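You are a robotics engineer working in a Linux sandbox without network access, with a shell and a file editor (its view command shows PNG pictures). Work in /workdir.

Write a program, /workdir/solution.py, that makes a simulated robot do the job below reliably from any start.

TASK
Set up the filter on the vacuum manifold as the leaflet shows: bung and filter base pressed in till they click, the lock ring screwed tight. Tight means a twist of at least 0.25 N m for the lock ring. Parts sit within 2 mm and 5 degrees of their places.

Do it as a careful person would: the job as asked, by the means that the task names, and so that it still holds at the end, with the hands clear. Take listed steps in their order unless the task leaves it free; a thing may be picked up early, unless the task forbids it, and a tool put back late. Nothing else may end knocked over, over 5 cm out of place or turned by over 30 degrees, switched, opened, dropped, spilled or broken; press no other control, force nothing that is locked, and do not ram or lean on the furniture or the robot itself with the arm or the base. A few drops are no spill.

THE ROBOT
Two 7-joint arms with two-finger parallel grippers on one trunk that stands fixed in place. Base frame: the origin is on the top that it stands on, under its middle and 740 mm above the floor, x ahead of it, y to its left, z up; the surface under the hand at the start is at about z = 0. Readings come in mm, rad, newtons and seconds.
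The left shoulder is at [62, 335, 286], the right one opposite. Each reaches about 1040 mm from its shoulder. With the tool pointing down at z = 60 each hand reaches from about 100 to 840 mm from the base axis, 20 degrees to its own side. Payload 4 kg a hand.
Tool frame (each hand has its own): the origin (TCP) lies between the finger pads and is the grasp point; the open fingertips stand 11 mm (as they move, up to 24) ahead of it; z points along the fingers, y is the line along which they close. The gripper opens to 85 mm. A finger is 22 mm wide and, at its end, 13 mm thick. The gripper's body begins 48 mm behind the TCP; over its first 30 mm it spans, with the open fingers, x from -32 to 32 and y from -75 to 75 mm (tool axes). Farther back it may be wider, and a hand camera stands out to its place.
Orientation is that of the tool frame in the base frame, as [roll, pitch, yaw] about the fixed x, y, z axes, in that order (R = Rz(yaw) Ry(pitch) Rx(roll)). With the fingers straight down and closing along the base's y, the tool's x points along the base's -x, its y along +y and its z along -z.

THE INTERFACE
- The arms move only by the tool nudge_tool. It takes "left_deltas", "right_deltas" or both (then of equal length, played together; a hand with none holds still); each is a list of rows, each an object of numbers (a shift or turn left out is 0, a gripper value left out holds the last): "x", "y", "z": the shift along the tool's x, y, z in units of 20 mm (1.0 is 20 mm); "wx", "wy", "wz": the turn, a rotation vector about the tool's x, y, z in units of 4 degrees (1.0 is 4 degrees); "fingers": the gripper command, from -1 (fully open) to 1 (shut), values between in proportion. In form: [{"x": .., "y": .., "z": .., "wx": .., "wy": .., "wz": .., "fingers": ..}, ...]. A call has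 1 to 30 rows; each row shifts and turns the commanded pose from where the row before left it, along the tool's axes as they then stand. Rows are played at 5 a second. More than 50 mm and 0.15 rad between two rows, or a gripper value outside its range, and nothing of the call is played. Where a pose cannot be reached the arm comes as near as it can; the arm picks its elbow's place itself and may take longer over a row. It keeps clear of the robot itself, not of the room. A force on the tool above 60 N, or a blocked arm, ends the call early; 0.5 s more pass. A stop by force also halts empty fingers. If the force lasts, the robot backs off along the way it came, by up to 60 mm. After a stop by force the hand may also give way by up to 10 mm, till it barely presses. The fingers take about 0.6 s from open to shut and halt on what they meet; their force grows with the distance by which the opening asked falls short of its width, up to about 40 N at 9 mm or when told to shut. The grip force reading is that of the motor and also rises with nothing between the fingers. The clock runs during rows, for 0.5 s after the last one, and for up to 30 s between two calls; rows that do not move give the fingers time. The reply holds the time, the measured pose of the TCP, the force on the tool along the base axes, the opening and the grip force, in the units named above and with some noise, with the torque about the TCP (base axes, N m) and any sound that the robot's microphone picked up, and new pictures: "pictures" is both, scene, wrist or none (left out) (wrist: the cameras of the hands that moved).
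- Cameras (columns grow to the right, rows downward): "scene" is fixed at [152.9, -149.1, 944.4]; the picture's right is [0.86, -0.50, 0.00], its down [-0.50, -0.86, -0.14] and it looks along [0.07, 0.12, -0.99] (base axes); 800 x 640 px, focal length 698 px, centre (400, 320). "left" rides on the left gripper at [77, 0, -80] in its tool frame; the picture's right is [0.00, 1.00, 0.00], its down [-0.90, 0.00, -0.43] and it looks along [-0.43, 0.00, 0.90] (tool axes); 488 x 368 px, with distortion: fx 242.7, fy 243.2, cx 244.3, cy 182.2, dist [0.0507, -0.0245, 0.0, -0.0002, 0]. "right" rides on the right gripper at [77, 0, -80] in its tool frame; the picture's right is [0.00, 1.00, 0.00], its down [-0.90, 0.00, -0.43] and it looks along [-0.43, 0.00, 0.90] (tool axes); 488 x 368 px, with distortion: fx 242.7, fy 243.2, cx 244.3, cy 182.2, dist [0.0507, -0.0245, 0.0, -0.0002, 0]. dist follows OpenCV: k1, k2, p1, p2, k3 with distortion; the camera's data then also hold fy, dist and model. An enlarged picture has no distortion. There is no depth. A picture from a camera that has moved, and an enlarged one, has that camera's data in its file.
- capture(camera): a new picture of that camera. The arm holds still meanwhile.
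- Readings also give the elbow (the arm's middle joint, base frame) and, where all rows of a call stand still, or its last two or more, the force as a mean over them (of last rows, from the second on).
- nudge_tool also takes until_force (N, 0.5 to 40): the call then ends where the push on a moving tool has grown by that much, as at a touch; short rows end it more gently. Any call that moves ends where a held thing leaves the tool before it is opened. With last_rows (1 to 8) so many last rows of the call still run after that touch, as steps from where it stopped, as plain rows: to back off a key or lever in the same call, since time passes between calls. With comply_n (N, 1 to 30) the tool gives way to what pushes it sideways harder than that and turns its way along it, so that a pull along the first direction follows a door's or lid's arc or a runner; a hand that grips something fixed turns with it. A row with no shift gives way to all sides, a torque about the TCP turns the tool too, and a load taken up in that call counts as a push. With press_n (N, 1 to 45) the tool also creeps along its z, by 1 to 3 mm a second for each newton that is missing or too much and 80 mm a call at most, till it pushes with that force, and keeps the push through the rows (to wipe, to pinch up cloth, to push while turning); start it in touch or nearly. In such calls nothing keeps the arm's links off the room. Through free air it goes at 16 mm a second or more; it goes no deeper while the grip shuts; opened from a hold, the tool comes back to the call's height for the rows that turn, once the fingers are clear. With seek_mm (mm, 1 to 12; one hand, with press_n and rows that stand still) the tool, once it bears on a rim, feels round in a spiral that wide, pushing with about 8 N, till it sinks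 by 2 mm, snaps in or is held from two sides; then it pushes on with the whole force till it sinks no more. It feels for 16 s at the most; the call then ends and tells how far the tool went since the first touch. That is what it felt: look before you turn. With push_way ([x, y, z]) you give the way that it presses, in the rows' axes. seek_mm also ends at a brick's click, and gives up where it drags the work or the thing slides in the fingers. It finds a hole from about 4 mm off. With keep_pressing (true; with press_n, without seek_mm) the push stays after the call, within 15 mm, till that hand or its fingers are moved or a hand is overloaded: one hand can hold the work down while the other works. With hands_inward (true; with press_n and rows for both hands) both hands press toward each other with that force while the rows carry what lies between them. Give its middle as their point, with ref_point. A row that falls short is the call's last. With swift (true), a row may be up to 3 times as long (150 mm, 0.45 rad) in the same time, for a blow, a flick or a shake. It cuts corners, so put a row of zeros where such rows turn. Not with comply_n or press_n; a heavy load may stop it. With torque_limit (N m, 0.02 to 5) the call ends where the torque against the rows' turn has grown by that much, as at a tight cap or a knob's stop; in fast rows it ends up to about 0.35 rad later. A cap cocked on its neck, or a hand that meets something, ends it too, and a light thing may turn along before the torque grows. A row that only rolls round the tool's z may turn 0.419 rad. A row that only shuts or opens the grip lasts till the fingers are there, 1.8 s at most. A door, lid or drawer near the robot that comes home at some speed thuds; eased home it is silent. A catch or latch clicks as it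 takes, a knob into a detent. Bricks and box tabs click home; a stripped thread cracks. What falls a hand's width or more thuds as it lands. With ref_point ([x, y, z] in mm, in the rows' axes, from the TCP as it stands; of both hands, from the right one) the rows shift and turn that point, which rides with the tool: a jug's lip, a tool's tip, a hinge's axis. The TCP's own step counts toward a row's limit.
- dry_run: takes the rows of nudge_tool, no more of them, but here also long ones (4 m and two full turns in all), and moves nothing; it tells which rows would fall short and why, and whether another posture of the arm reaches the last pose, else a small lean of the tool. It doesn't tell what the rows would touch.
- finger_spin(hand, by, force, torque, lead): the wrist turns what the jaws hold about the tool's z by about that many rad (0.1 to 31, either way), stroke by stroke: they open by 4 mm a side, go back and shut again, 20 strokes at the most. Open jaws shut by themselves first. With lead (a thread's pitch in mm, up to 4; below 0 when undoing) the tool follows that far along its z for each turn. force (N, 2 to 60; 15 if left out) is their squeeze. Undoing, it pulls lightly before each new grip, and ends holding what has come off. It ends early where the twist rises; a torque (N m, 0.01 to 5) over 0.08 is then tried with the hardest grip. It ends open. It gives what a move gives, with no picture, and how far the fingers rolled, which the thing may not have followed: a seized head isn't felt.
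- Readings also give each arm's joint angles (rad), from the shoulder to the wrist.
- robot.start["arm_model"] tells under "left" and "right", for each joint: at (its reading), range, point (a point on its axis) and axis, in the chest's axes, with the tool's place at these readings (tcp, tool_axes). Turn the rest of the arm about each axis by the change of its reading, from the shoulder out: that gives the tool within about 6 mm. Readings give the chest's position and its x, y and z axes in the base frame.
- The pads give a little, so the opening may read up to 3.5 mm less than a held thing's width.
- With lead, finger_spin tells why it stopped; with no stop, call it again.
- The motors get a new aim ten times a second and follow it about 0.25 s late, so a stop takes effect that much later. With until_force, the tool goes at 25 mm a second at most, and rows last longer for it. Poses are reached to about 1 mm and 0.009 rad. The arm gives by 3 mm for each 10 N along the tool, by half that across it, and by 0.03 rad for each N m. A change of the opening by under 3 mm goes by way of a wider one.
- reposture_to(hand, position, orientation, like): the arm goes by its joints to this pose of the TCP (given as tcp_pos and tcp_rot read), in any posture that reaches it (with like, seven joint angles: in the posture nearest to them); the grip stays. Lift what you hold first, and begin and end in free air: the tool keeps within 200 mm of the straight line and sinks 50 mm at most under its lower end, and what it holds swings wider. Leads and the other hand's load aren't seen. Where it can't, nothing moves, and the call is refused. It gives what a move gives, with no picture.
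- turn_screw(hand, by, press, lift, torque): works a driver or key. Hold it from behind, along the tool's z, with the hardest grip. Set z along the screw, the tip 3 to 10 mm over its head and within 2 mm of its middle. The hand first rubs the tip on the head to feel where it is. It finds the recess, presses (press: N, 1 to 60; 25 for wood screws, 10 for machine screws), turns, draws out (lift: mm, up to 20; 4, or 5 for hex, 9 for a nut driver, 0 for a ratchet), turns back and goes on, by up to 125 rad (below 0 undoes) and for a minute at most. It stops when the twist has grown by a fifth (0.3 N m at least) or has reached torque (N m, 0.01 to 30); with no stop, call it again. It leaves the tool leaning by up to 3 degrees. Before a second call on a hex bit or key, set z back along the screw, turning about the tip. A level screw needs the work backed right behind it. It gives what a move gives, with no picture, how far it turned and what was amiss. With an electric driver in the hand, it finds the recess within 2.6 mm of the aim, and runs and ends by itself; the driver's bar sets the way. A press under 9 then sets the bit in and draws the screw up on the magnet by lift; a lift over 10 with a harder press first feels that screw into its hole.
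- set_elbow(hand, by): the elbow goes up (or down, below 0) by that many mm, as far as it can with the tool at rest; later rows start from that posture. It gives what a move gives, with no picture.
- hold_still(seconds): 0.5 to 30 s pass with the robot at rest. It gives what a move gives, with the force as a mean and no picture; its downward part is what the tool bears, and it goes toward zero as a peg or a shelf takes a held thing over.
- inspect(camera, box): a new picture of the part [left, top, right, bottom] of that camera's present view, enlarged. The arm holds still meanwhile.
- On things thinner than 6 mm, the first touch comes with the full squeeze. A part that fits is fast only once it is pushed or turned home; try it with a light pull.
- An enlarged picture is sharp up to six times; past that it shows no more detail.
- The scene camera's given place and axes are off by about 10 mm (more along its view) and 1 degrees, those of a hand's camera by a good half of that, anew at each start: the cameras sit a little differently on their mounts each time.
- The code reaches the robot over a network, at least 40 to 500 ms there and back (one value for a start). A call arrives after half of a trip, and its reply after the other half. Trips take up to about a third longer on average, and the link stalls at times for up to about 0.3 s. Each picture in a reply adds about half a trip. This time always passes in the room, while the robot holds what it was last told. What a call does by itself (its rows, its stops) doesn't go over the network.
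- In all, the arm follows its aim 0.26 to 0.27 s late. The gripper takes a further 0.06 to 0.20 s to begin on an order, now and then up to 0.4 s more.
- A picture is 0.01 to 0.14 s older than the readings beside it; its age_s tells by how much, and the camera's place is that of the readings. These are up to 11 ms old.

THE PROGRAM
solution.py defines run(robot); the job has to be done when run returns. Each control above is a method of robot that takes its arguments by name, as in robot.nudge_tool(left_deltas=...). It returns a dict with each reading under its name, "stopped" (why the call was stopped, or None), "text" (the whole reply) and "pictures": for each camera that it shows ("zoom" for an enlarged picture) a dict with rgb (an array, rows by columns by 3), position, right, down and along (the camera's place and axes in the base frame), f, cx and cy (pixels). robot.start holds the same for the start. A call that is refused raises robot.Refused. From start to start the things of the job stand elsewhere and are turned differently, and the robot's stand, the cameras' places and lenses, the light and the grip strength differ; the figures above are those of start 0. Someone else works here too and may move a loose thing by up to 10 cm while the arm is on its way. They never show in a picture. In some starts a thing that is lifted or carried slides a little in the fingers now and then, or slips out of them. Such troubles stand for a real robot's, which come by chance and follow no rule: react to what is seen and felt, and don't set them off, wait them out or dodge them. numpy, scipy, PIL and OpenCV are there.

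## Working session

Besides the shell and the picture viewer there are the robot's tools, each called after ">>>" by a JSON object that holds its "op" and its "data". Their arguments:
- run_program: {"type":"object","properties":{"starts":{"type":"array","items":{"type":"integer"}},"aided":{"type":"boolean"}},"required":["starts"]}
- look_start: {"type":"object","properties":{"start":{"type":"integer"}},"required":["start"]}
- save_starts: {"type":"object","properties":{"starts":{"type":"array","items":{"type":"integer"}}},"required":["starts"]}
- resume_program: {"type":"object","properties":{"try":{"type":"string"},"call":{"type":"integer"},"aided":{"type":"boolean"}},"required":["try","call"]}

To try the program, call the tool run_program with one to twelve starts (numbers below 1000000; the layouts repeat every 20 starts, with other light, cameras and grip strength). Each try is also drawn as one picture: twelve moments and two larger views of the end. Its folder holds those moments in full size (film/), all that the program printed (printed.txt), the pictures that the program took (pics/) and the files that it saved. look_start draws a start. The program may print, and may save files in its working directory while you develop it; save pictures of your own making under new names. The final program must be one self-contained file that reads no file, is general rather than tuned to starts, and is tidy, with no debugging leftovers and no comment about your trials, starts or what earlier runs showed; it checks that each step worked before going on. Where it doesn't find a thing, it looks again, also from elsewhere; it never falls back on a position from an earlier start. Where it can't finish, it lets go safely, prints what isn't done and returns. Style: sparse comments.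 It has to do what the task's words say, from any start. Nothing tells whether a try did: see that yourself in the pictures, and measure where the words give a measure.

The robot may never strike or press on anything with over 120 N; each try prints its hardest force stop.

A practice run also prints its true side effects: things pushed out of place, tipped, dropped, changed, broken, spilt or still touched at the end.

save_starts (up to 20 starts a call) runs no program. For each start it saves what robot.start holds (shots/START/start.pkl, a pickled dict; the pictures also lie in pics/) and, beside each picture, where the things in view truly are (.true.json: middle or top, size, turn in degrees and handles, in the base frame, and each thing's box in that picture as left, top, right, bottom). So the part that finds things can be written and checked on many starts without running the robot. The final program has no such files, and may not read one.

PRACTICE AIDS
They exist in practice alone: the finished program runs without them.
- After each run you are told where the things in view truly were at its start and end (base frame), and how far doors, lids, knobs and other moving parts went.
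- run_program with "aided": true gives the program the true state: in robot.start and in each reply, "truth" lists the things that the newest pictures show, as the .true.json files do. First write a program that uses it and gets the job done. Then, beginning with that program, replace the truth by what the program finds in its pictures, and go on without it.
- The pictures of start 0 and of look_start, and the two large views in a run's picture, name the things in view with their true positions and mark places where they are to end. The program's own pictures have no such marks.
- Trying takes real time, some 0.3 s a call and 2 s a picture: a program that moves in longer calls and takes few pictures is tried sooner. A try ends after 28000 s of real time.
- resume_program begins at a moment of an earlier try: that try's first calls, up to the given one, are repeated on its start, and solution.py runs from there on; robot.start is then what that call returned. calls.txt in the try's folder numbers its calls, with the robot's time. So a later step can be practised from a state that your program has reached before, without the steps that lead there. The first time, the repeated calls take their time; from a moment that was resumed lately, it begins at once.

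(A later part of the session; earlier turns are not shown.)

View /workdir/start0/pics/000_scene.png

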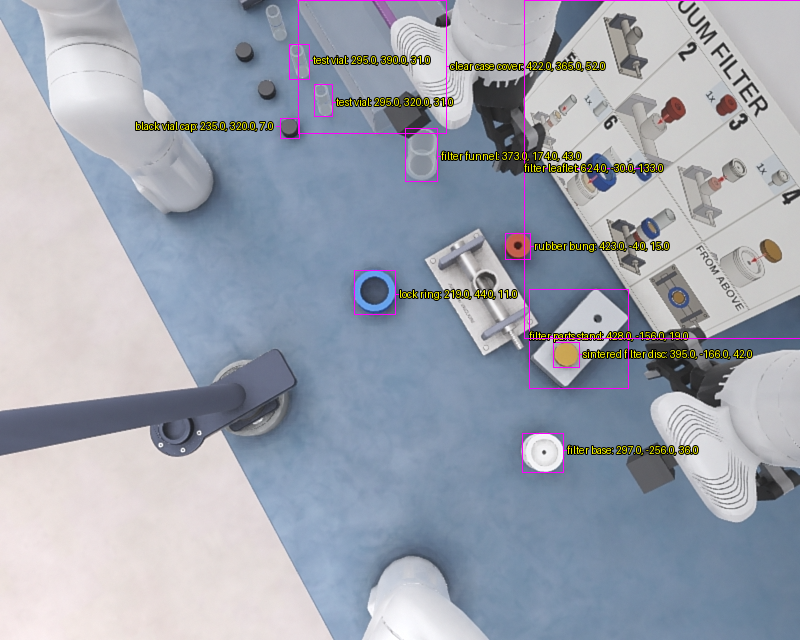

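```bash
cd /workdir; for r in 011_start16 012_start16 013_start16; do echo == $r; cut -c1-260 runs/$r/printed.txt | tail -70; done
```

```text
== 011_start16
repo left [330. 450. 350.] dt 3.2 err [-0.4  0.1  0.1] q [-0.41 -0.04  0.01  1.76  0.    1.42  2.78] dq [-0.11  0.   -0.1  -0.   -0.    0.    0.  ] []
repo right [300.  70. 280.] dt 5.0 err [ 0.1 -0.1 -0.1] q [ 1.03  0.4   0.    1.44 -0.    1.3   1.07] dq [-0.03  0.   -0.05 -0.01  0.02  0.01 -0.02] []
grip 1 33.0 21.0 [0.0, 0.4, -0.6] []
r [349.9  69.9 106. ] at [349.8  69.2 105.8] F [-0.7, -0.6, 0.4] M [-0.03, 0.01, -0.02] o 32.7 []
   z 104.5 [349.8  69.4 104.9] [0.6, 0.1, 0.2]
   z 103.0 [349.9  69.6 103.5] [-0.4, 0.2, -1.0]
   z 101.5 [349.9  69.8 102.2] [-0.5, -0.2, -0.4]
   z 100.0 [349.9  69.9 100.8] [-0.6, -0.3, -0.3]
   z 98.5 [350.1  69.8  98.5] [0.4, 0.6, 0.1]
   z 97.0 [349.9  69.7  97.4] [0.1, 0.4, -0.4]
   z 95.5 [350.   69.7  96.1] [0.5, -0.3, 0.0]
   z 94.0 [349.7  69.3  94.2] [-0.4, 1.2, 0.4]
   z 92.5 [349.8  69.6  92.8] [-0.1, 0.4, -1.0]
   z 91.0 [350.2  69.8  91.9] [-0.2, 0.2, 0.5]
r [349.9  69.9  89.5] at [350.4  69.5  90.8] F [0.4, -1.3, 1.6] M [-0.03, 0.02, 0.01] o 32.7 ['heard: snap']
   z 88.0 [350.4  69.5  90.8] [-1.0, -1.7, 4.7]
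   z 86.5 [350.4  69.5  90.8] [-1.6, -1.8, 8.5]
   z 85.0 [350.4  69.5  90.8] [-1.6, -2.7, 10.1]
   z 83.5 [350.5  69.6  90.7] [-2.5, -5.5, 14.8]
   z 82.0 [350.4  69.6  90.7] [-3.3, -4.3, 16.6]
   z 80.5 [350.5  69.5  90.7] [-3.0, -4.4, 20.0]
   z 79.0 [350.5  69.5  90.7] [-3.4, -5.4, 22.3]
   z 77.5 [350.1  70.   88.7] [-3.7, -6.4, 22.6]
   z 76.0 [350.1  70.   88.7] [-5.2, -6.4, 22.4]
   z 74.5 [350.1  70.   88.7] [-4.5, -8.6, 28.2]
   z 73.0 [350.1  69.9  88.7] [-6.4, -8.9, 29.4]
   z 71.5 [350.1  69.9  88.7] [-6.7, -9.7, 33.4]
   z 70.0 [350.1  69.9  88.7] [-6.8, -10.8, 35.9]
[('sintered filter disc', [312.0, -151.0, 42.0], 0, [38.0, 46.0], -64.0), ('filter funnel', [344.0, 217.0, 43.0], 0, [0.0, 85.0], -66.0), ('rubber bung', [350.0, 70.0, 63.0], 0, [48.0, 78.0], -76.0), ('filter base', [246.0, 10.0, 36.0], 0, [0.0, 72.0], -27.0),
grip -0.3 55.5 0.0 [-0.3, -0.2, 0.5] ['heard: pop']
[('sintered filter disc', [312.0, -151.0, 42.0], 0, [38.0, 46.0], -64.0), ('filter funnel', [344.0, 217.0, 43.0], 0, [0.0, 85.0], -66.0), ('rubber bung', [350.0, 70.0, 63.0], 0, [48.0, 78.0], -75.0), ('filter base', [246.0, 10.0, 36.0], 0, [0.0, 72.0], -27.0),
grip 1 46.9 20.8 [0.1, -0.5, 0.6] []
r [349.9  69.9 147. ] at [350.2  70.1 147. ] F [0.2, 0.9, -1.0] M [0.01, -0.02, -0.02] o 46.9 []
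   z 145.5 [350.   70.2 145.7] [-0.2, -0.3, -1.7]
   z 144.0 [349.9  70.1 144.2] [0.0, 0.2, -1.6]
   z 142.5 [350.   69.7 142.8] [0.1, 0.3, -0.6]
   z 141.0 [349.5  69.7 141. ] [1.0, 0.1, -1.0]
   z 139.5 [349.6  69.5 139.9] [0.0, 0.9, -1.8]
   z 138.0 [349.6  69.7 138.2] [0.0, 0.5, -0.7]
   z 136.5 [349.8  69.9 136.4] [-0.1, -0.8, -0.5]
   z 135.0 [349.6  69.8 135. ] [0.1, -0.6, -0.7]
   z 133.5 [349.6  70.2 133.4] [-0.1, 0.0, -0.9]
   z 132.0 [349.8  70.  131.8] [0.5, 0.7, -1.4]
   z 130.5 [349.8  70.1 130.4] [0.0, -0.3, -1.2]
   z 129.0 [349.7  69.8 129.1] [0.4, -0.4, -1.1]
   z 127.5 [349.7  70.1 128.3] [-0.2, 0.4, 0.0]
r [349.9  69.9 126. ] at [349.8  70.2 128.2] F [0.4, -1.1, 2.4] M [-0.03, 0.01, 0.0] o 46.9 ['heard: snap']
r [349.9  69.9 124.5] at [350.1  70.  127.3] F [-0.7, -1.1, 4.3] M [-0.03, 0.06, -0.01] o 46.9 ['heard: snap']
   z 123.0 [350.1  70.  127.3] [-1.0, -1.2, 5.5]
   z 121.5 [350.1  70.  127.3] [-1.8, -1.8, 9.8]
   z 120.0 [350.1  70.  127.3] [-2.3, -3.0, 12.5]
   z 118.5 [350.1  70.  127.3] [-2.0, -4.7, 16.5]
   z 117.0 [350.1  70.  127.3] [-2.8, -4.8, 18.1]
r [349.9  69.9 115.5] at [350.2  70.1 127. ] F [-3.1, -5.1, 20.8] M [-0.16, 0.16, -0.01] o 46.9 ['heard: pop']
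   z 114.0 [350.2  69.9 126.2] [-3.6, -4.2, 22.1]
   z 112.5 [350.1  70.2 124.6] [-4.8, -5.1, 21.2]
   z 111.0 [350.3  70.5 123.2] [-3.9, -4.7, 21.4]
   z 109.5 [349.9  70.5 121.6] [-4.0, -3.9, 22.1]
   z 108.0 [350.   70.6 120.4] [-3.2, -3.8, 21.6]
   z 106.5 [349.8  70.8 118.9] [-2.8, -3.8, 21.8]
   z 105.0 [349.8  70.9 117.6] [-3.4, -3.3, 21.9]
[('sintered filter disc', [312.0, -151.0, 42.0], 0, [38.0, 46.0], -64.0), ('filter funnel', [344.0, 217.0, 43.0], 0, [0.0, 85.0], -66.0), ('rubber bung', [350.0, 70.0, 63.0], 0, [48.0, 78.0], -76.0), ('filter base', [350.0, 70.0, 90.0], 0, [54.0, 126.0], -29.0
grip -0.6 68.1 0.0 [0.9, 0.1, 1.3] []
[('sintered filter disc', [312.0, -151.0, 42.0], 0, [38.0, 46.0], -64.0), ('filter funnel', [344.0, 217.0, 43.0], 0, [0.0, 85.0], -66.0), ('rubber bung', [350.0, 70.0, 63.0], 0, [48.0, 78.0], -76.0), ('filter base', [350.0, 70.0, 90.0], 0, [54.0, 126.0], -29.0
== 012_start16
repo left [330. 450. 350.] dt 3.2 err [-0.3  0.2  0.2] q [-0.41 -0.04  0.01  1.76  0.    1.42  2.78] dq [-0.07  0.01 -0.07 -0.01 -0.    0.01  0.  ] []
repo right [300.  70. 280.] dt 5.0 err [ 0.4  0.2 -0.3] q [ 1.03  0.4   0.    1.44 -0.    1.3   1.07] dq [-0.03  0.   -0.04 -0.01  0.01  0.01 -0.01] []
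grip 1 33.5 20.9 [0.1, 0.4, 0.2] []
r [349.9  69.9  80. ] at [350.4  69.3  90.6] F [-0.2, 1.0, -0.2] M [-0.08, -0.03, -0.07] o 33.5 ['heard: snap', "stopped in row 11 (right hand): the force on the tool changed by as much as was asked; the commanded pose now lies on the row's line, as far along 
r [349.9  69.9  90.6] at [350.4  69.3  90.6] F [1.5, -2.2, 0.7] M [-0.08, 0.09, -0.04] o 33.5 []
r [349.9  69.9  92.6] at [350.4  69.4  90.6] F [3.0, -0.4, -2.9] M [-0.12, 0.04, -0.06] o 33.5 []
r [349.9  69.9  94.6] at [350.4  69.3  90.6] F [3.2, -0.3, -6.8] M [-0.09, 0.02, -0.03] o 33.5 []
r [349.9  69.9  96.6] at [349.9  69.8  96.3] F [1.1, -1.5, -1.2] M [-0.03, -0.03, 0.02] o 33.5 ['heard: pop']
r [349.9  69.9  98.6] at [349.6  70.1  97.5] F [1.8, -2.7, -0.9] M [-0.09, -0.06, 0.03] o 33.5 []
r [349.9  69.9 100.6] at [349.3  69.8 100.6] F [2.1, -1.3, -0.9] M [-0.04, -0.11, 0.0] o 33.5 []
r [349.9  69.9 103.6] at [349.5  69.8 103.8] F [-0.2, -0.1, -0.3] M [-0.01, -0.08, 0.0] o 33.5 []
r [349.9  69.9 106.6] at [349.2  70.8 106.9] F [1.0, -0.1, 0.4] M [-0.02, 0.02, 0.0] o 33.5 []
r [349.9  69.9 110.6] at [349.   70.6 110.4] F [-0.3, 0.2, -0.3] M [0.02, 0.01, 0.0] o 33.5 []
r [349.9  69.9 115.6] at [349.2  70.2 115.5] F [0.2, -0.4, -0.9] M [-0.01, 0.01, 0.01] o 33.5 []
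r [349.9  69.9  80. ] at [350.2  69.4  90.5] F [0.3, -2.9, -1.1] M [0.0, -0.04, -0.06] o 33.5 ['heard: snap', "stopped in row 11 (right hand): the force on the tool changed by as much as was asked; the commanded pose now lies on the row's line, as far along as
grip -0.3 55.2 0.1 [-0.3, -0.6, 0.3] []
grip 1 47.0 20.6 [0.4, -0.5, -0.3] []
r [349.9  69.9 115. ] at [349.2  71.1 127.1] F [0.5, -0.6, 1.3] M [0.03, -0.03, -0.01] o 47.0 ['heard: snap, pop', "stopped in row 12 (right hand): the force on the tool changed by as much as was asked; the commanded pose now lies on the row's line, as far alo
r [349.9  69.9 127.1] at [349.2  70.2 126.9] F [0.4, -0.5, -0.2] M [0.01, 0.01, -0.02] o 47.0 []
r [349.9  69.9 129.1] at [349.3  70.2 128.9] F [0.5, -0.7, -1.2] M [0.03, -0.04, 0.01] o 47.0 []
r [349.9  69.9 131.1] at [349.2  70.3 131.7] F [-0.1, 1.0, -0.5] M [0.05, -0.05, -0.01] o 47.0 []
r [349.9  69.9 133.1] at [349.5  69.8 133.1] F [-0.2, 1.0, -0.6] M [0.04, -0.05, -0.04] o 47.0 []
r [349.9  69.9 135.1] at [349.4  70.2 134.8] F [0.2, 1.0, -0.7] M [0.07, -0.05, -0.01] o 47.0 []
r [349.9  69.9 137.1] at [349.3  69.9 136.9] F [0.1, -0.3, -0.7] M [0.01, -0.01, -0.07] o 47.0 []
r [349.9  69.9 140.1] at [349.2  70.  140.4] F [0.6, 1.7, -1.5] M [0.07, -0.05, -0.02] o 47.0 []
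r [349.9  69.9 143.1] at [349.3  70.  143.1] F [-0.3, -0.4, -0.6] M [0.01, 0.0, 0.02] o 47.0 []
[('sintered filter disc', [312.0, -151.0, 42.0], 0, [38.0, 46.0], -64.0), ('filter funnel', [344.0, 217.0, 43.0], 0, [0.0, 85.0], -66.0), ('rubber bung', [350.0, 69.0, 79.0], 0, [64.0, 94.0], -78.0), ('filter base', [350.0, 69.0, 106.0], 0, [70.0, 142.0], -27.
r [349.9  69.9 115. ] at [349.7  70.  126.9] F [-0.6, -1.1, 1.1] M [0.01, 0.01, -0.01] o 47.0 ["stopped in row 9 (right hand): the force on the tool changed by as much as was asked; the commanded pose now lies on the row's line, as far along as the tool got"]
grip -0.6 68.0 0.0 [0.8, -1.0, -0.1] []
[('sintered filter disc', [312.0, -151.0, 42.0], 0, [38.0, 46.0], -64.0), ('filter funnel', [344.0, 217.0, 43.0], 0, [0.0, 85.0], -66.0), ('rubber bung', [350.0, 69.0, 63.0], 0, [48.0, 78.0], -78.0), ('filter base', [350.0, 69.0, 90.0], 0, [54.0, 126.0], -28.0
grip 1 30.8 21.5 [0.4, -0.6, 0.0] []
r [349.9  69.9 140. ] at [349.9  69.4 149.5] F [0.5, -0.6, 0.7] M [0.01, -0.06, 0.02] o 30.8 ["stopped in row 7 (right hand): the force on the tool changed by as much as was asked; the commanded pose now lies on the row's line, as far along as the tool got"]
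[('sintered filter disc', [349.0, 70.0, 127.0], 1, [122.0, 131.0], -53.0), ('filter funnel', [344.0, 217.0, 43.0], 0, [0.0, 85.0], -66.0), ('rubber bung', [350.0, 69.0, 63.0], 0, [48.0, 78.0], -78.0), ('filter base', [350.0, 70.0, 90.0], 0, [54.0, 126.0], -27.
grip -0.1 46.2 0.0 [0.3, -0.3, -1.1] []
[('sintered filter disc', [349.0, 70.0, 126.0], 0, [122.0, 130.0], -53.0), ('filter funnel', [344.0, 217.0, 43.0], 0, [0.0, 85.0], -66.0), ('rubber bung', [350.0, 69.0, 63.0], 0, [48.0, 78.0], -78.0), ('filter base', [350.0, 69.0, 90.0], 0, [54.0, 126.0], -27.
grip 1 38.8 20.7 [-0.1, 0.0, 0.5] []
r [349.9  69.9 200. ] at [348.6  69.7 212.3] F [0.3, -0.7, 0.3] M [0.03, 0.04, 0.0] o 38.4 ["stopped in row 6 (right hand): the force on the tool changed by as much as was asked; the commanded pose now lies on the row's line, as far along as the tool got"]
[('sintered filter disc', [349.0, 70.0, 126.0], 0, [122.0, 130.0], -53.0), ('filter funnel', [349.0, 69.0, 169.0], 0, [126.0, 211.0], -70.0), ('rubber bung', [350.0, 69.0, 63.0], 0, [48.0, 78.0], -78.0), ('filter base', [350.0, 69.0, 90.0], 0, [54.0, 126.0], -
grip -0.4 59.7 0.0 [0.2, 0.1, 0.9] []
[('sintered filter disc', [349.0, 70.0, 126.0], 0, [122.0, 130.0], -53.0), ('filter funnel', [349.0, 70.0, 169.0], 0, [126.0, 211.0], -70.0), ('rubber bung', [350.0, 69.0, 63.0], 0, [48.0, 78.0], -78.0), ('filter base', [350.0, 69.0, 90.0], 0, [54.0, 126.0], -
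== 013_start16
r 7 at [349.5  70.3 126.3] F [-0.1, 1.2, 2.5] M [0.03, -0.03, -0.01] o 46.7 ['heard: snap']
r [349.9  69.9 126.3] at [349.5  70.3 126.3] F [0.1, -0.3, 0.3] M [-0.01, -0.03, 0.01] o 46.7 []
lateral
r 0 at [349.5  70.3 126.3] F [0.1, 0.4, 0.0] M [-0.04, 0.0, 0.02] o 46.7 []
r 1 at [350.4  70.1 126.5] F [-1.6, 0.8, -2.1] M [0.02, 0.09, 0.03] o 46.7 ['heard: pop']
r [349.9  69.9 126.3] at [350.3  70.2 126.4] F [-1.0, 0.4, -1.1] M [-0.02, 0.05, 0.03] o 46.7 []
press
r 0 at [349.5  70.3 126. ] F [-1.3, -0.8, 0.6] M [-0.02, -0.02, 0.03] o 46.7 []
r 1 at [349.5  70.3 126. ] F [-1.7, -0.7, 4.0] M [0.0, -0.02, -0.02] o 46.7 []
r 2 at [349.5  70.3 126. ] F [-0.1, 0.0, 3.3] M [-0.05, 0.04, 0.01] o 46.7 []
r 3 at [349.5  70.3 126. ] F [-0.3, -1.9, 4.0] M [-0.05, 0.01, 0.02] o 46.7 []
r 4 at [349.5  70.3 126. ] F [-1.2, -0.8, 5.1] M [-0.07, 0.05, -0.02] o 46.7 []
r 5 at [349.5  70.3 126. ] F [-0.2, 0.0, 5.6] M [-0.07, 0.03, 0.01] o 46.7 []
r 6 at [349.6  70.3 126. ] F [-2.1, 0.6, 7.6] M [-0.08, 0.05, 0.0] o 46.7 []
r 7 at [349.6  70.4 126. ] F [-1.4, -2.8, 9.8] M [-0.11, 0.08, 0.0] o 46.7 []
r 8 at [349.6  70.4 126. ] F [-1.4, -2.1, 10.1] M [-0.08, 0.06, -0.03] o 46.7 []
r 9 at [349.6  70.4 126. ] F [-1.7, -0.9, 11.0] M [-0.1, 0.08, -0.04] o 46.7 []
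r 10 at [349.6  70.4 126. ] F [-2.4, -1.4, 13.3] M [-0.14, 0.11, 0.0] o 46.7 []
r 11 at [349.7  70.4 126. ] F [-3.3, -1.9, 15.4] M [-0.14, 0.16, -0.02] o 46.7 []
r [349.9  69.9 126.3] at [349.7  70.4 126. ] F [-1.1, 0.8, 0.8] M [0.01, 0.01, -0.02] o 46.7 []
twist
r 0 at [349.9  70.8 127. ] F [-0.2, -1.0, 0.7] M [0.02, 0.0, -0.03] o 46.7 []
r 1 at [349.9  70.8 126.6] F [-0.1, 0.3, 1.3] M [0.02, -0.02, -0.01] o 46.7 []
r 2 at [349.9  69.9 127. ] F [0.7, 0.5, 1.5] M [0.01, -0.01, 0.01] o 46.7 []
r 3 at [349.8  69.9 127.1] F [0.0, -0.6, 0.0] M [0.01, 0.01, -0.02] o 46.7 []
r 4 at [349.8  69.9 127.1] F [0.2, 0.4, 0.6] M [-0.03, 0.0, 0.01] o 46.7 []
r 5 at [349.9  69.9 127.1] F [0.4, 0.4, -0.4] M [0.01, 0.0, -0.01] o 46.7 []
r 6 at [349.9  69.9 127.1] F [0.4, 0.4, 0.2] M [-0.01, -0.02, -0.01] o 46.7 []
r 7 at [349.9  69.9 127.1] F [-0.7, 0.4, 0.4] M [0.02, 0.0, -0.01] o 46.7 []
r 8 at [349.9  69.9 127.1] F [0.0, -0.7, 0.5] M [0.02, 0.0, 0.02] o 46.7 []
r 9 at [349.9  70.  127.1] F [0.2, -0.8, 0.1] M [0.01, 0.01, 0.01] o 46.7 []
r 10 at [349.9  70.  127.1] F [0.4, 0.0, -0.2] M [0.0, 0.05, 0.01] o 46.7 []
r 11 at [349.9  70.  127.1] F [0.4, -0.8, 0.1] M [0.04, 0.03, -0.02] o 46.7 []
r 12 at [349.9  69.5 126.9] F [-0.4, 1.4, 2.6] M [0.1, 0.01, -0.01] o 46.7 []
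r 13 at [349.8  69.9 127. ] F [-0.4, 2.2, -0.1] M [0.12, -0.02, 0.0] o 46.7 []
r 14 at [349.9  69.9 127. ] F [-0.3, 0.2, 0.4] M [0.06, 0.03, 0.02] o 46.7 []
r 15 at [349.8  69.9 127.1] F [-0.9, -0.5, -0.5] M [0.02, 0.02, 0.01] o 46.7 []
r 16 at [349.8  70.  127.1] F [0.3, 0.3, 0.1] M [-0.04, 0.0, -0.01] o 46.7 []
r 17 at [349.8  70.  127.1] F [0.5, 0.3, 0.2] M [-0.01, 0.02, -0.02] o 46.7 []
r 18 at [349.8  70.  127.1] F [-0.1, 0.5, 0.0] M [-0.01, 0.02, 0.0] o 46.7 []
r 19 at [349.8  70.  127.1] F [0.0, 0.8, 0.3] M [-0.01, -0.02, -0.03] o 46.7 []
r [349.9  69.9 126.3] at [349.8  70.1 127.1] F [-1.3, 0.4, 0.9] M [-0.01, 0.02, 0.0] o 46.7 []
press
r 0 at [349.8  69.7 126.6] F [-0.5, 0.5, 2.2] M [0.04, 0.0, -0.01] o 46.7 []
r 1 at [349.7  69.9 126.1] F [0.0, 1.0, 3.1] M [0.03, 0.01, -0.01] o 46.7 []
r 2 at [349.8  69.9 126.1] F [-1.0, -0.7, 5.3] M [-0.01, 0.01, 0.02] o 46.7 []
r 3 at [349.8  69.9 126.1] F [-0.3, -0.8, 4.6] M [-0.03, 0.01, -0.01] o 46.7 []
r 4 at [349.8  69.9 126.1] F [-1.2, -0.3, 6.7] M [-0.02, 0.07, 0.01] o 46.7 []
r 5 at [349.8  69.9 126.1] F [-1.5, -1.4, 8.6] M [-0.05, 0.11, 0.01] o 46.7 []
r 6 at [349.8  69.9 126.1] F [-0.5, -1.6, 8.2] M [-0.1, 0.07, -0.01] o 46.7 []
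r 7 at [349.8  69.9 126.1] F [-0.8, -1.7, 10.2] M [-0.09, 0.09, -0.01] o 46.7 []
r 8 at [349.8  70.  126.1] F [-1.3, -1.1, 9.4] M [-0.12, 0.1, 0.0] o 46.7 []
r 9 at [349.9  70.  126.1] F [-1.7, -1.2, 11.4] M [-0.06, 0.11, 0.0] o 46.7 []
r 10 at [349.9  70.  126. ] F [-2.5, -2.8, 14.4] M [-0.1, 0.14, -0.03] o 46.7 []
r 11 at [349.9  70.  126. ] F [-2.2, -2.7, 14.0] M [-0.13, 0.1, -0.04] o 46.7 []
r [349.9  69.9 126.3] at [349.8  69.9 126.1] F [1.4, 1.1, -1.1] M [0.08, -0.03, -0.01] o 46.7 []
pull
r 0 at [349.8  69.9 127.3] F [0.0, 0.1, -0.2] M [0.01, 0.01, 0.0] o 46.7 []
r 1 at [349.7  69.9 128.3] F [0.5, 0.3, -0.9] M [0.01, -0.01, 0.02] o 46.7 []
r 2 at [349.8  69.9 128.4] F [0.1, 0.5, -1.6] M [0.0, -0.03, -0.02] o 46.7 []
r 3 at [349.8  69.9 129.4] F [-0.3, 0.6, -1.7] M [0.01, 0.06, 0.01] o 46.7 []
r 4 at [349.9  69.8 130. ] F [1.0, 0.0, -0.6] M [-0.01, 0.02, 0.01] o 46.7 []
r 5 at [349.8  70.1 130.7] F [-0.6, -0.1, -0.8] M [0.04, -0.01, -0.01] o 46.7 []
r 6 at [349.8  69.8 131.4] F [-0.5, 0.1, -1.0] M [-0.02, 0.01, 0.02] o 46.7 []
r 7 at [349.9  70.  132. ] F [-0.7, -0.7, -2.2] M [0.01, 0.0, 0.01] o 46.7 []
r 8 at [349.8  69.9 132.7] F [0.4, 0.4, -0.6] M [-0.03, 0.01, 0.01] o 46.7 []
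r 9 at [349.7  69.9 133.3] F [0.0, 0.0, -0.6] M [0.0, -0.01, 0.0] o 46.7 []
r 10 at [350.   69.9 134.1] F [-0.8, 0.8, -1.2] M [-0.02, 0.0, -0.01] o 46.7 []
r 11 at [349.8  69.8 134.8] F [0.2, 0.8, -1.4] M [0.03, 0.02, 0.04] o 46.7 []
[('sintered filter disc', [312.0, -151.0, 42.0], 0, [38.0, 46.0], -64.0), ('filter funnel', [344.0, 217.0, 43.0], 0, [0.0, 85.0], -66.0), ('rubber bung', [350.0, 69.0, 72.0], 0, [57.0, 87.0], -75.0), ('filter base', [350.0, 69.0, 99.0], 0, [63.0, 135.0], -27.0
```

```bash
cd /workdir; for r in 016_start36 017_start36 018_start36; do echo == $r; cut -c1-200 runs/$r/printed.txt | tail -90; done
```

```text
== 016_start36
r start at [350.1  70.  126.3] F [0.3, -0.8, 4.7] M [-0.04, 0.06, 0.0] o 47.1 []
time: 60.4
left_tcp_pos: [330.0, 450.0, 349.9]
left_tcp_rot: [-3.138, 0.0, -2.358]
left_force: [-1.0, -0.7, 0.7]
left_mean force: [0.09, -0.32, -0.12]
left_moment: [0.0, 0.02, 0.01]
left_opening: 85.4
left_grasp_force: 0.0
left_joint angles: [0.841, -0.161, 1.112, 1.784, 0.143, 1.431, 2.602]
left_elbow: [23.8, 382.0, 700.4]
right_tcp_pos: [350.1, 70.0, 126.3]
right_tcp_rot: [-3.138, 0.0, 2.096]
right_force: [0.3, -0.8, 4.7]
right_mean force: [-0.21, -0.55, 4.67]
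right_moment: [-0.04, 0.06, 0.0]
right_opening: 47.1
right_grasp_force: 29.0
right_joint angles: [0.918, 0.625, -0.035, 1.602, 0.026, 0.918, 1.134]
right_elbow: [213.6, -137.8, 625.4]
right joints allow a turn about the tool's z of: [5.061, -2.793]
chest position: [-0.1, 0.2, 285.8]
chest axes: [[1.0, 0.0, 0.0001], [0.0, 1.0, 0.0], [-0.0001, 0.0, 1.0]]
r up1 at [350.   69.7 126.3] F [-0.5, 1.1, 2.5] M [0.01, 0.03, -0.02] o 47.1 ['heard: pop']
twist
r 0 at [350.3  69.6 126.3] F [-0.4, 0.7, 3.3] M [-0.05, 0.03, -0.02] o 47.1 []
r 1 at [350.5  69.5 126.2] F [-0.2, 0.2, 2.9] M [-0.01, 0.03, 0.02] o 47.1 []
r 2 at [350.6  69.6 126.1] F [-0.1, 0.2, 4.9] M [-0.01, 0.04, 0.05] o 47.1 []
r 3 at [350.6  69.6 126.1] F [0.7, -0.8, 4.5] M [-0.02, 0.03, 0.03] o 47.1 []
r 4 at [350.6  69.5 126.1] F [0.7, -1.1, 4.9] M [-0.02, 0.02, 0.02] o 47.1 []
r 5 at [350.5  69.4 126.1] F [0.7, -0.3, 5.0] M [-0.02, 0.0, 0.02] o 47.1 []
r 6 at [350.2  69.5 126.1] F [0.0, -2.0, 5.1] M [-0.08, 0.01, -0.02] o 47.1 []
r 7 at [350.2  69.3 126.1] F [-0.1, -1.5, 5.5] M [-0.07, 0.04, -0.02] o 47.1 []
r 8 at [350.   69.7 125.9] F [-0.7, -2.0, 5.7] M [-0.02, 0.1, 0.05] o 47.1 []
r 9 at [350.3  69.6 125.9] F [-0.6, 0.6, 5.2] M [0.01, 0.0, 0.03] o 47.1 []
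r 10 at [350.3  69.4 125.9] F [1.0, -0.8, 4.6] M [-0.03, -0.03, 0.0] o 47.1 []
r 11 at [350.2  69.4 125.9] F [0.5, -1.3, 3.8] M [-0.04, 0.02, 0.05] o 47.1 []
r 12 at [350.1  69.4 126. ] F [1.2, -0.2, 3.3] M [0.0, 0.0, 0.04] o 47.1 []
r 13 at [350.3  69.5 125.9] F [-1.0, -0.5, 4.3] M [-0.07, 0.07, 0.03] o 47.1 []
r 14 at [350.3  69.6 125.9] F [0.5, -0.4, 4.2] M [-0.05, 0.06, 0.0] o 47.1 []
r 15 at [350.2  69.6 125.9] F [0.4, -0.7, 4.0] M [-0.02, 0.01, 0.02] o 47.1 []
r 16 at [350.1  69.6 125.9] F [0.9, -1.0, 4.3] M [-0.05, 0.03, 0.01] o 47.1 []
r 17 at [350.1  69.6 125.9] F [0.4, -0.6, 4.8] M [-0.05, 0.04, 0.05] o 47.1 []
r 18 at [350.1  69.6 126. ] F [1.6, -0.3, 5.4] M [-0.04, 0.02, 0.02] o 47.1 []
r 19 at [350.   69.6 126. ] F [1.2, -0.4, 4.2] M [-0.04, 0.02, 0.06] o 47.1 []
[('sintered filter disc', [312.0, -151.0, 42.0], 0, [38.0, 46.0], -64.0), ('filter funnel', [344.0, 217.0, 43.0], 0, [0.0, 85.0], -66.0), ('rubber bung', [350.0, 70.0, 63.0], 0, [48.0, 78.0], -102.0),
back
r 0 at [349.8  70.1 126. ] F [-0.6, 0.8, 4.4] M [-0.03, 0.05, 0.01] o 47.1 []
r 1 at [349.5  70.2 126.1] F [-0.8, 1.0, 4.7] M [-0.05, 0.07, 0.01] o 47.1 []
r 2 at [349.4  70.1 126.1] F [-0.7, 1.2, 4.4] M [-0.02, 0.02, -0.02] o 47.1 []
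r 3 at [349.4  70.2 126. ] F [-1.6, 0.5, 5.1] M [-0.1, 0.1, -0.05] o 47.1 []
r 4 at [349.2  70.2 126.1] F [-1.4, 1.4, 5.1] M [-0.01, 0.12, -0.02] o 47.1 []
r 5 at [349.6  70.4 126. ] F [-0.9, -0.2, 4.6] M [0.04, 0.08, 0.0] o 47.1 []
r 6 at [349.6  70.3 126. ] F [0.0, 1.1, 3.1] M [-0.03, -0.02, -0.04] o 47.1 []
r 7 at [349.8  70.5 126. ] F [0.5, 0.6, 2.7] M [-0.02, -0.01, -0.02] o 47.1 []
r 8 at [350.   70.5 126. ] F [-0.2, -0.1, 2.3] M [-0.01, 0.04, -0.03] o 47.1 []
r 9 at [350.   70.4 126. ] F [0.0, 1.9, 3.4] M [0.01, 0.01, 0.01] o 47.1 []
[('sintered filter disc', [312.0, -151.0, 42.0], 0, [38.0, 46.0], -64.0), ('filter funnel', [344.0, 217.0, 43.0], 0, [0.0, 85.0], -66.0), ('rubber bung', [350.0, 70.0, 63.0], 0, [48.0, 78.0], -74.0), 
== 017_start36
== press 5
r setf at [350.   69.8 126.3] F [-0.7, 0.6, 4.3] M [-0.03, 0.06, -0.02] o 47.1 ['heard: pop']
r set at [350.   69.8 126.2] F [0.3, -0.2, 5.3] M [-0.05, 0.04, -0.01] o 47.1 []
r 0 at [350.1  69.9 126.2] F [-0.4, 0.1, 5.0] M [-0.03, 0.06, 0.03] o 47.1 []
r 1 at [350.1  69.9 126.2] F [-0.1, -0.5, 4.1] M [-0.03, 0.08, -0.01] o 47.1 []
r 2 at [350.1  70.1 126.2] F [-1.0, -3.0, 6.3] M [-0.09, 0.07, 0.02] o 47.1 []
r 3 at [350.2  70.1 126.2] F [-1.2, -2.8, 7.4] M [-0.09, 0.06, 0.02] o 47.1 []
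r 4 at [350.2  70.  126.2] F [-2.6, -2.1, 7.3] M [-0.04, 0.11, 0.0] o 47.1 []
r 5 at [350.3  70.1 126.2] F [-1.7, -0.7, 6.3] M [-0.06, 0.05, -0.02] o 47.1 []
r 6 at [350.3  70.1 126.2] F [-1.6, -0.7, 6.8] M [-0.06, 0.11, 0.02] o 47.1 []
r 7 at [350.3  70.1 126.2] F [-2.6, -0.9, 7.3] M [-0.08, 0.05, 0.0] o 47.1 []
r 8 at [350.3  70.1 126.2] F [-0.7, -1.0, 5.2] M [-0.06, 0.05, -0.01] o 47.1 []
r 9 at [350.5  70.1 126.2] F [-2.2, 0.1, 6.1] M [-0.03, 0.1, -0.01] o 47.1 []
r 10 at [350.5  70.1 126.2] F [-3.3, -1.3, 4.8] M [-0.03, 0.1, 0.0] o 47.1 []
r 11 at [350.6  70.1 126.2] F [-2.3, -0.3, 5.6] M [-0.03, 0.08, 0.0] o 47.1 []
r 12 at [350.6  70.1 126.2] F [-4.0, -0.5, 6.2] M [-0.07, 0.08, -0.01] o 47.1 []
r 13 at [350.6  70.1 126.2] F [-2.6, -0.4, 5.8] M [-0.03, 0.09, 0.0] o 47.1 []
r 14 at [350.7  70.2 126.2] F [-3.5, -0.4, 5.3] M [-0.03, 0.09, -0.02] o 47.1 []
r 15 at [350.8  70.2 126.2] F [-3.5, -1.0, 5.9] M [-0.04, 0.09, 0.0] o 47.1 []
r 16 at [351.   70.2 126.3] F [-3.7, -0.6, 5.5] M [0.0, 0.15, 0.0] o 47.1 []
r 17 at [351.   70.2 126.3] F [-3.3, -1.4, 6.3] M [-0.02, 0.17, -0.02] o 47.1 []
r 18 at [351.   70.2 126.3] F [-4.1, 0.4, 5.4] M [-0.01, 0.15, -0.02] o 47.1 []
r 19 at [351.   70.2 126.3] F [-4.1, 0.1, 5.7] M [-0.03, 0.2, -0.03] o 47.1 []
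r 20 at [351.   70.2 126.3] F [-3.9, -0.3, 5.7] M [-0.06, 0.17, 0.01] o 47.1 []
r 21 at [351.3  70.3 126.3] F [-6.6, -1.2, 6.6] M [-0.04, 0.24, -0.01] o 47.1 []
r 22 at [351.4  70.5 126.3] F [-7.1, -3.2, 7.3] M [-0.07, 0.27, -0.04] o 47.1 []
r 23 at [351.4  70.5 126.3] F [-6.0, -2.5, 7.0] M [-0.1, 0.24, -0.02] o 47.1 []
r 24 at [351.4  70.5 126.3] F [-5.4, -2.2, 6.5] M [-0.1, 0.27, 0.01] o 47.1 []
== press 15
r set at [350.5  70.3 126.2] F [0.0, -0.5, 15.1] M [-0.14, 0.17, 0.02] o 47.1 []
r 0 at [350.5  70.3 126.2] F [0.5, -0.4, 13.8] M [-0.11, 0.15, 0.02] o 47.1 []
r 1 at [350.5  70.3 126.1] F [-0.1, -0.5, 14.1] M [-0.14, 0.17, 0.02] o 47.1 []
r 2 at [350.5  70.4 126.1] F [-0.2, -2.4, 14.6] M [-0.13, 0.13, 0.0] o 47.1 []
r 3 at [350.5  70.4 126.1] F [0.5, -1.8, 16.0] M [-0.13, 0.17, -0.02] o 47.1 []
r 4 at [350.5  70.4 126.1] F [0.1, -2.3, 15.1] M [-0.13, 0.13, -0.01] o 47.1 []
r 5 at [350.5  70.4 126.1] F [-0.9, -1.8, 15.6] M [-0.1, 0.14, -0.01] o 47.1 []
r 6 at [350.5  70.5 126.1] F [-1.1, -4.3, 15.8] M [-0.13, 0.13, 0.05] o 47.1 []
r 7 at [350.5  70.6 126.1] F [-1.4, -3.5, 15.8] M [-0.15, 0.12, 0.02] o 47.1 []
r 8 at [350.5  70.6 126.1] F [-1.4, -3.2, 16.9] M [-0.12, 0.11, -0.02] o 47.1 []
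r 9 at [350.5  70.7 126.1] F [-0.7, -5.3, 16.0] M [-0.11, 0.12, 0.02] o 47.1 []
r 10 at [350.4  70.7 126.1] F [0.8, -3.4, 14.8] M [-0.13, 0.14, 0.01] o 47.1 []
r 11 at [350.4  70.8 126.1] F [-1.2, -5.6, 16.8] M [-0.15, 0.1, -0.04] o 47.1 []
r 12 at [350.4  70.8 126.1] F [-1.5, -4.6, 17.0] M [-0.1, 0.12, -0.04] o 47.1 []
r 13 at [350.4  70.8 126.1] F [-0.8, -4.6, 15.9] M [-0.13, 0.13, 0.0] o 47.1 []
r 14 at [350.4  70.8 126.1] F [-0.3, -4.8, 15.7] M [-0.1, 0.12, 0.0] o 47.1 []
r 15 at [350.4  70.9 126.1] F [-1.9, -5.3, 15.8] M [-0.12, 0.1, -0.02] o 47.1 []
r 16 at [350.3  70.9 126.1] F [-1.5, -5.1, 15.9] M [-0.13, 0.08, -0.02] o 47.1 []
r 17 at [350.2  70.9 126.1] F [-0.2, -4.9, 16.8] M [-0.15, 0.12, -0.02] o 47.1 []
r 18 at [350.2  70.9 126.1] F [0.5, -4.6, 15.2] M [-0.13, 0.07, 0.01] o 47.1 []
r 19 at [350.2  71.  126.1] F [-1.8, -6.7, 16.1] M [-0.23, 0.06, 0.0] o 47.1 []
r 20 at [350.2  71.  126.1] F [-1.6, -6.8, 16.6] M [-0.21, 0.11, 0.02] o 47.1 []
r 21 at [350.1  71.1 126.1] F [0.5, -7.5, 17.2] M [-0.14, 0.07, -0.02] o 47.1 []
r 22 at [350.   71.1 126.1] F [-0.3, -6.9, 16.5] M [-0.17, 0.11, -0.02] o 47.1 []
r 23 at [350.1  71.1 126.1] F [-1.8, -7.4, 16.7] M [-0.16, 0.06, -0.02] o 47.1 []
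r 24 at [350.   71.3 126.1] F [-0.6, -7.0, 16.9] M [-0.22, 0.08, -0.02] o 47.1 []
== press 2
r set at [350.   70.5 126.1] F [0.4, -0.6, 2.9] M [0.06, 0.01, 0.0] o 47.1 []
r 0 at [350.   70.5 126.1] F [0.6, 0.5, 3.2] M [0.02, 0.03, -0.02] o 47.1 []
r 1 at [349.5  70.  126.1] F [1.1, 1.4, 2.3] M [0.1, -0.06, -0.03] o 47.1 []
r 2 at [349.5  70.1 126. ] F [1.9, 0.5, 4.6] M [0.03, 0.01, -0.04] o 47.1 []
r 3 at [349.3  70.2 126. ] F [2.6, 0.6, 4.3] M [0.07, -0.07, 0.01] o 47.1 []
r 4 at [349.3  70.2 126. ] F [1.8, 0.5, 4.7] M [0.02, -0.07, -0.01] o 47.1 []
r 5 at [349.2  70.1 126. ] F [1.6, 0.9, 2.9] M [0.02, -0.07, 0.01] o 47.1 []
r 6 at [349.2  70.1 126. ] F [2.5, 0.8, 2.3] M [0.05, -0.1, -0.02] o 47.1 []
r 7 at [349.2  70.1 126. ] F [1.8, 0.3, 2.3] M [0.03, -0.12, -0.01] o 47.1 []
r 8 at [349.2  70.1 126. ] F [2.6, -0.2, 3.6] M [0.04, -0.13, -0.02] o 47.1 []
r 9 at [348.9  69.8 126.1] F [3.9, 2.3, 2.5] M [0.14, -0.23, -0.03] o 47.1 []
r 10 at [348.9  69.8 126.1] F [3.2, 2.6, 2.7] M [0.09, -0.18, 0.02] o 47.1 []
r 11 at [348.9  69.9 126.1] F [3.7, 2.0, 1.4] M [0.07, -0.18, 0.0] o 47.1 []
r 12 at [348.9  69.9 126. ] F [3.5, 1.4, 1.7] M [0.08, -0.21, 0.02] o 47.1 []
r 13 at [348.9  69.9 126.1] F [4.0, 2.0, 1.9] M [0.06, -0.21, 0.02] o 47.1 []
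r 14 at [348.9  69.9 126.1] F [3.9, 1.1, 2.3] M [0.1, -0.15, 0.01] o 47.1 []
r 15 at [348.7  69.9 126.2] F [4.9, 1.4, 2.5] M [0.08, -0.25, -0.01] o 47.1 []
r 16 at [348.7  69.9 126.2] F [4.5, 0.9, 2.1] M [0.1, -0.28, -0.03] o 47.1 []
r 17 at [348.7  69.9 126.2] F [3.7, 0.9, 1.3] M [0.05, -0.24, 0.02] o 47.1 []
r 18 at [348.7  69.9 126.2] F [5.5, 2.0, 2.4] M [0.05, -0.22, 0.0] o 47.1 []
r 19 at [348.7  69.9 126.2] F [5.0, 1.3, 1.5] M [0.06, -0.21, 0.0] o 47.1 []
r 20 at [348.4  69.9 126.3] F [5.4, 1.9, 1.0] M [0.1, -0.29, 0.01] o 47.1 []
r 21 at [348.4  69.9 126.3] F [6.0, 1.5, 1.5] M [0.08, -0.33, -0.02] o 47.1 []
r 22 at [348.4  69.9 126.3] F [5.6, 1.3, 2.1] M [0.09, -0.32, 0.0] o 47.1 []
r 23 at [348.4  69.9 126.3] F [6.8, 1.5, 1.3] M [0.11, -0.31, 0.0] o 47.1 []
r 24 at [348.4  69.9 126.3] F [6.1, 1.1, 1.9] M [0.12, -0.36, 0.02] o 47.1 []
== 018_start36
r start at [350.1  70.  126.3] F [0.3, -0.8, 4.7] M [-0.04, 0.06, 0.0] o 47.1 []
r still at [350.1  70.  126.3] F [-0.8, -0.6, 4.8] M [-0.05, 0.06, 0.0] o 47.1 []
[-0.48, -0.55, 4.88]
r still at [350.1  70.  126.3] F [0.4, -1.0, 5.7] M [-0.06, 0.08, 0.02] o 47.1 []
[-0.34, -0.55, 4.72]
r still at [350.1  70.  126.3] F [-0.3, -0.5, 4.6] M [-0.04, 0.06, 0.05] o 47.1 []
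[-0.5, -0.51, 4.88]
r still at [350.1  70.  126.3] F [-0.3, -0.4, 5.2] M [-0.04, 0.08, 0.05] o 47.1 []
[-0.42, -0.63, 4.84]
    [('rubber bung', [350.0, 70.0, 63.0], 0, [48.0, 78.0], -78.0), ('filter base', [350.0, 70.0, 90.0], 0, [54.0, 126.0], -28.0)]
r [349.9  69.9 134. ] at [349.5  69.5 131.2] F [0.3, 0.2, -1.5] M [0.06, 0.02, 0.0] o 47.1 ['heard: pop']
r lifted at [349.5  69.5 131.2] F [0.3, 0.2, -1.5] M [0.06, 0.02, 0.0] o 47.1 ['heard: pop']
    [('rubber bung', [350.0, 70.0, 68.0], 0, [53.0, 83.0], -78.0), ('filter base', [350.0, 69.0, 95.0], 0, [59.0, 131.0], -28.0)]
r press at [349.3  69.9 126.7] F [0.5, -0.2, 0.9] M [0.01, 0.02, -0.01] o 47.1 []
r press at [349.3  69.6 126.1] F [-0.4, 0.6, 3.5] M [0.01, 0.06, -0.03] o 47.1 []
r press at [349.3  69.6 126.1] F [0.2, 0.5, 3.1] M [0.0, 0.03, 0.01] o 47.1 []
r press at [349.4  69.7 126.1] F [-0.5, -0.2, 4.0] M [-0.03, 0.09, 0.0] o 47.1 []
r press at [349.4  69.7 126.1] F [-0.5, -1.7, 7.6] M [-0.04, 0.08, 0.01] o 47.1 []
r press at [349.4  69.7 126.1] F [-0.6, -0.9, 6.5] M [-0.06, 0.1, -0.03] o 47.1 []
r press at [349.4  69.8 126.1] F [-0.7, -0.8, 8.2] M [-0.08, 0.08, 0.04] o 47.1 []
r press at [349.4  69.8 126.1] F [-1.4, -1.5, 8.2] M [-0.09, 0.05, 0.01] o 47.1 []
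r press at [349.4  69.8 126.1] F [-1.0, -1.8, 10.4] M [-0.07, 0.09, 0.0] o 47.1 []
r press at [349.5  69.8 126.1] F [-1.7, -2.3, 12.5] M [-0.09, 0.12, 0.0] o 47.1 []
r press at [349.5  69.8 126.1] F [-1.5, -2.6, 12.6] M [-0.1, 0.12, 0.01] o 47.1 []
r press at [349.5  69.9 126.1] F [-2.7, -2.4, 12.0] M [-0.14, 0.1, -0.02] o 47.1 []
r still at [349.5  69.9 126.1] F [-1.6, -2.1, 12.4] M [-0.12, 0.11, 0.01] o 47.1 []
r still at [349.5  70.  126.1] F [-2.4, -1.8, 13.0] M [-0.09, 0.09, 0.01] o 47.1 []
r still at [349.6  70.  126.1] F [-1.0, -2.1, 11.5] M [-0.07, 0.09, -0.02] o 47.1 []
twist
r 0 at [349.6  69.9 126.1] F [-1.6, -0.7, 12.0] M [-0.13, 0.1, 0.06] o 47.1 []
r 1 at [349.6  69.9 126.1] F [-1.2, -0.7, 11.3] M [-0.11, 0.1, 0.02] o 47.1 []
r 2 at [349.7  70.  126.1] F [-0.9, -2.6, 13.1] M [-0.14, 0.06, 0.05] o 47.1 []
r 3 at [349.7  70.1 126.1] F [-2.0, -2.5, 12.4] M [-0.08, 0.1, 0.02] o 47.1 []
r 4 at [349.7  70.  126.1] F [-1.0, -2.2, 12.4] M [-0.13, 0.09, 0.04] o 47.1 []
r 5 at [349.7  70.  126.1] F [-2.3, -0.5, 11.5] M [-0.13, 0.1, 0.05] o 47.1 []
r 6 at [349.7  69.9 126.1] F [-0.5, -0.7, 12.0] M [-0.19, 0.1, 0.02] o 47.1 []
r 7 at [349.9  70.  126.2] F [-1.6, -0.7, 11.8] M [-0.14, 0.13, 0.05] o 47.1 []
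r 8 at [349.9  70.  126.2] F [0.3, -1.0, 11.1] M [-0.15, 0.11, 0.05] o 47.1 []
r 9 at [349.9  69.9 126.2] F [0.4, -1.4, 11.9] M [-0.16, 0.15, 0.02] o 47.1 []
    [('rubber bung', [350.0, 70.0, 63.0], 0, [48.0, 78.0], -81.0), ('filter base', [350.0, 70.0, 90.0], 0, [54.0, 126.0], -38.0)]
```

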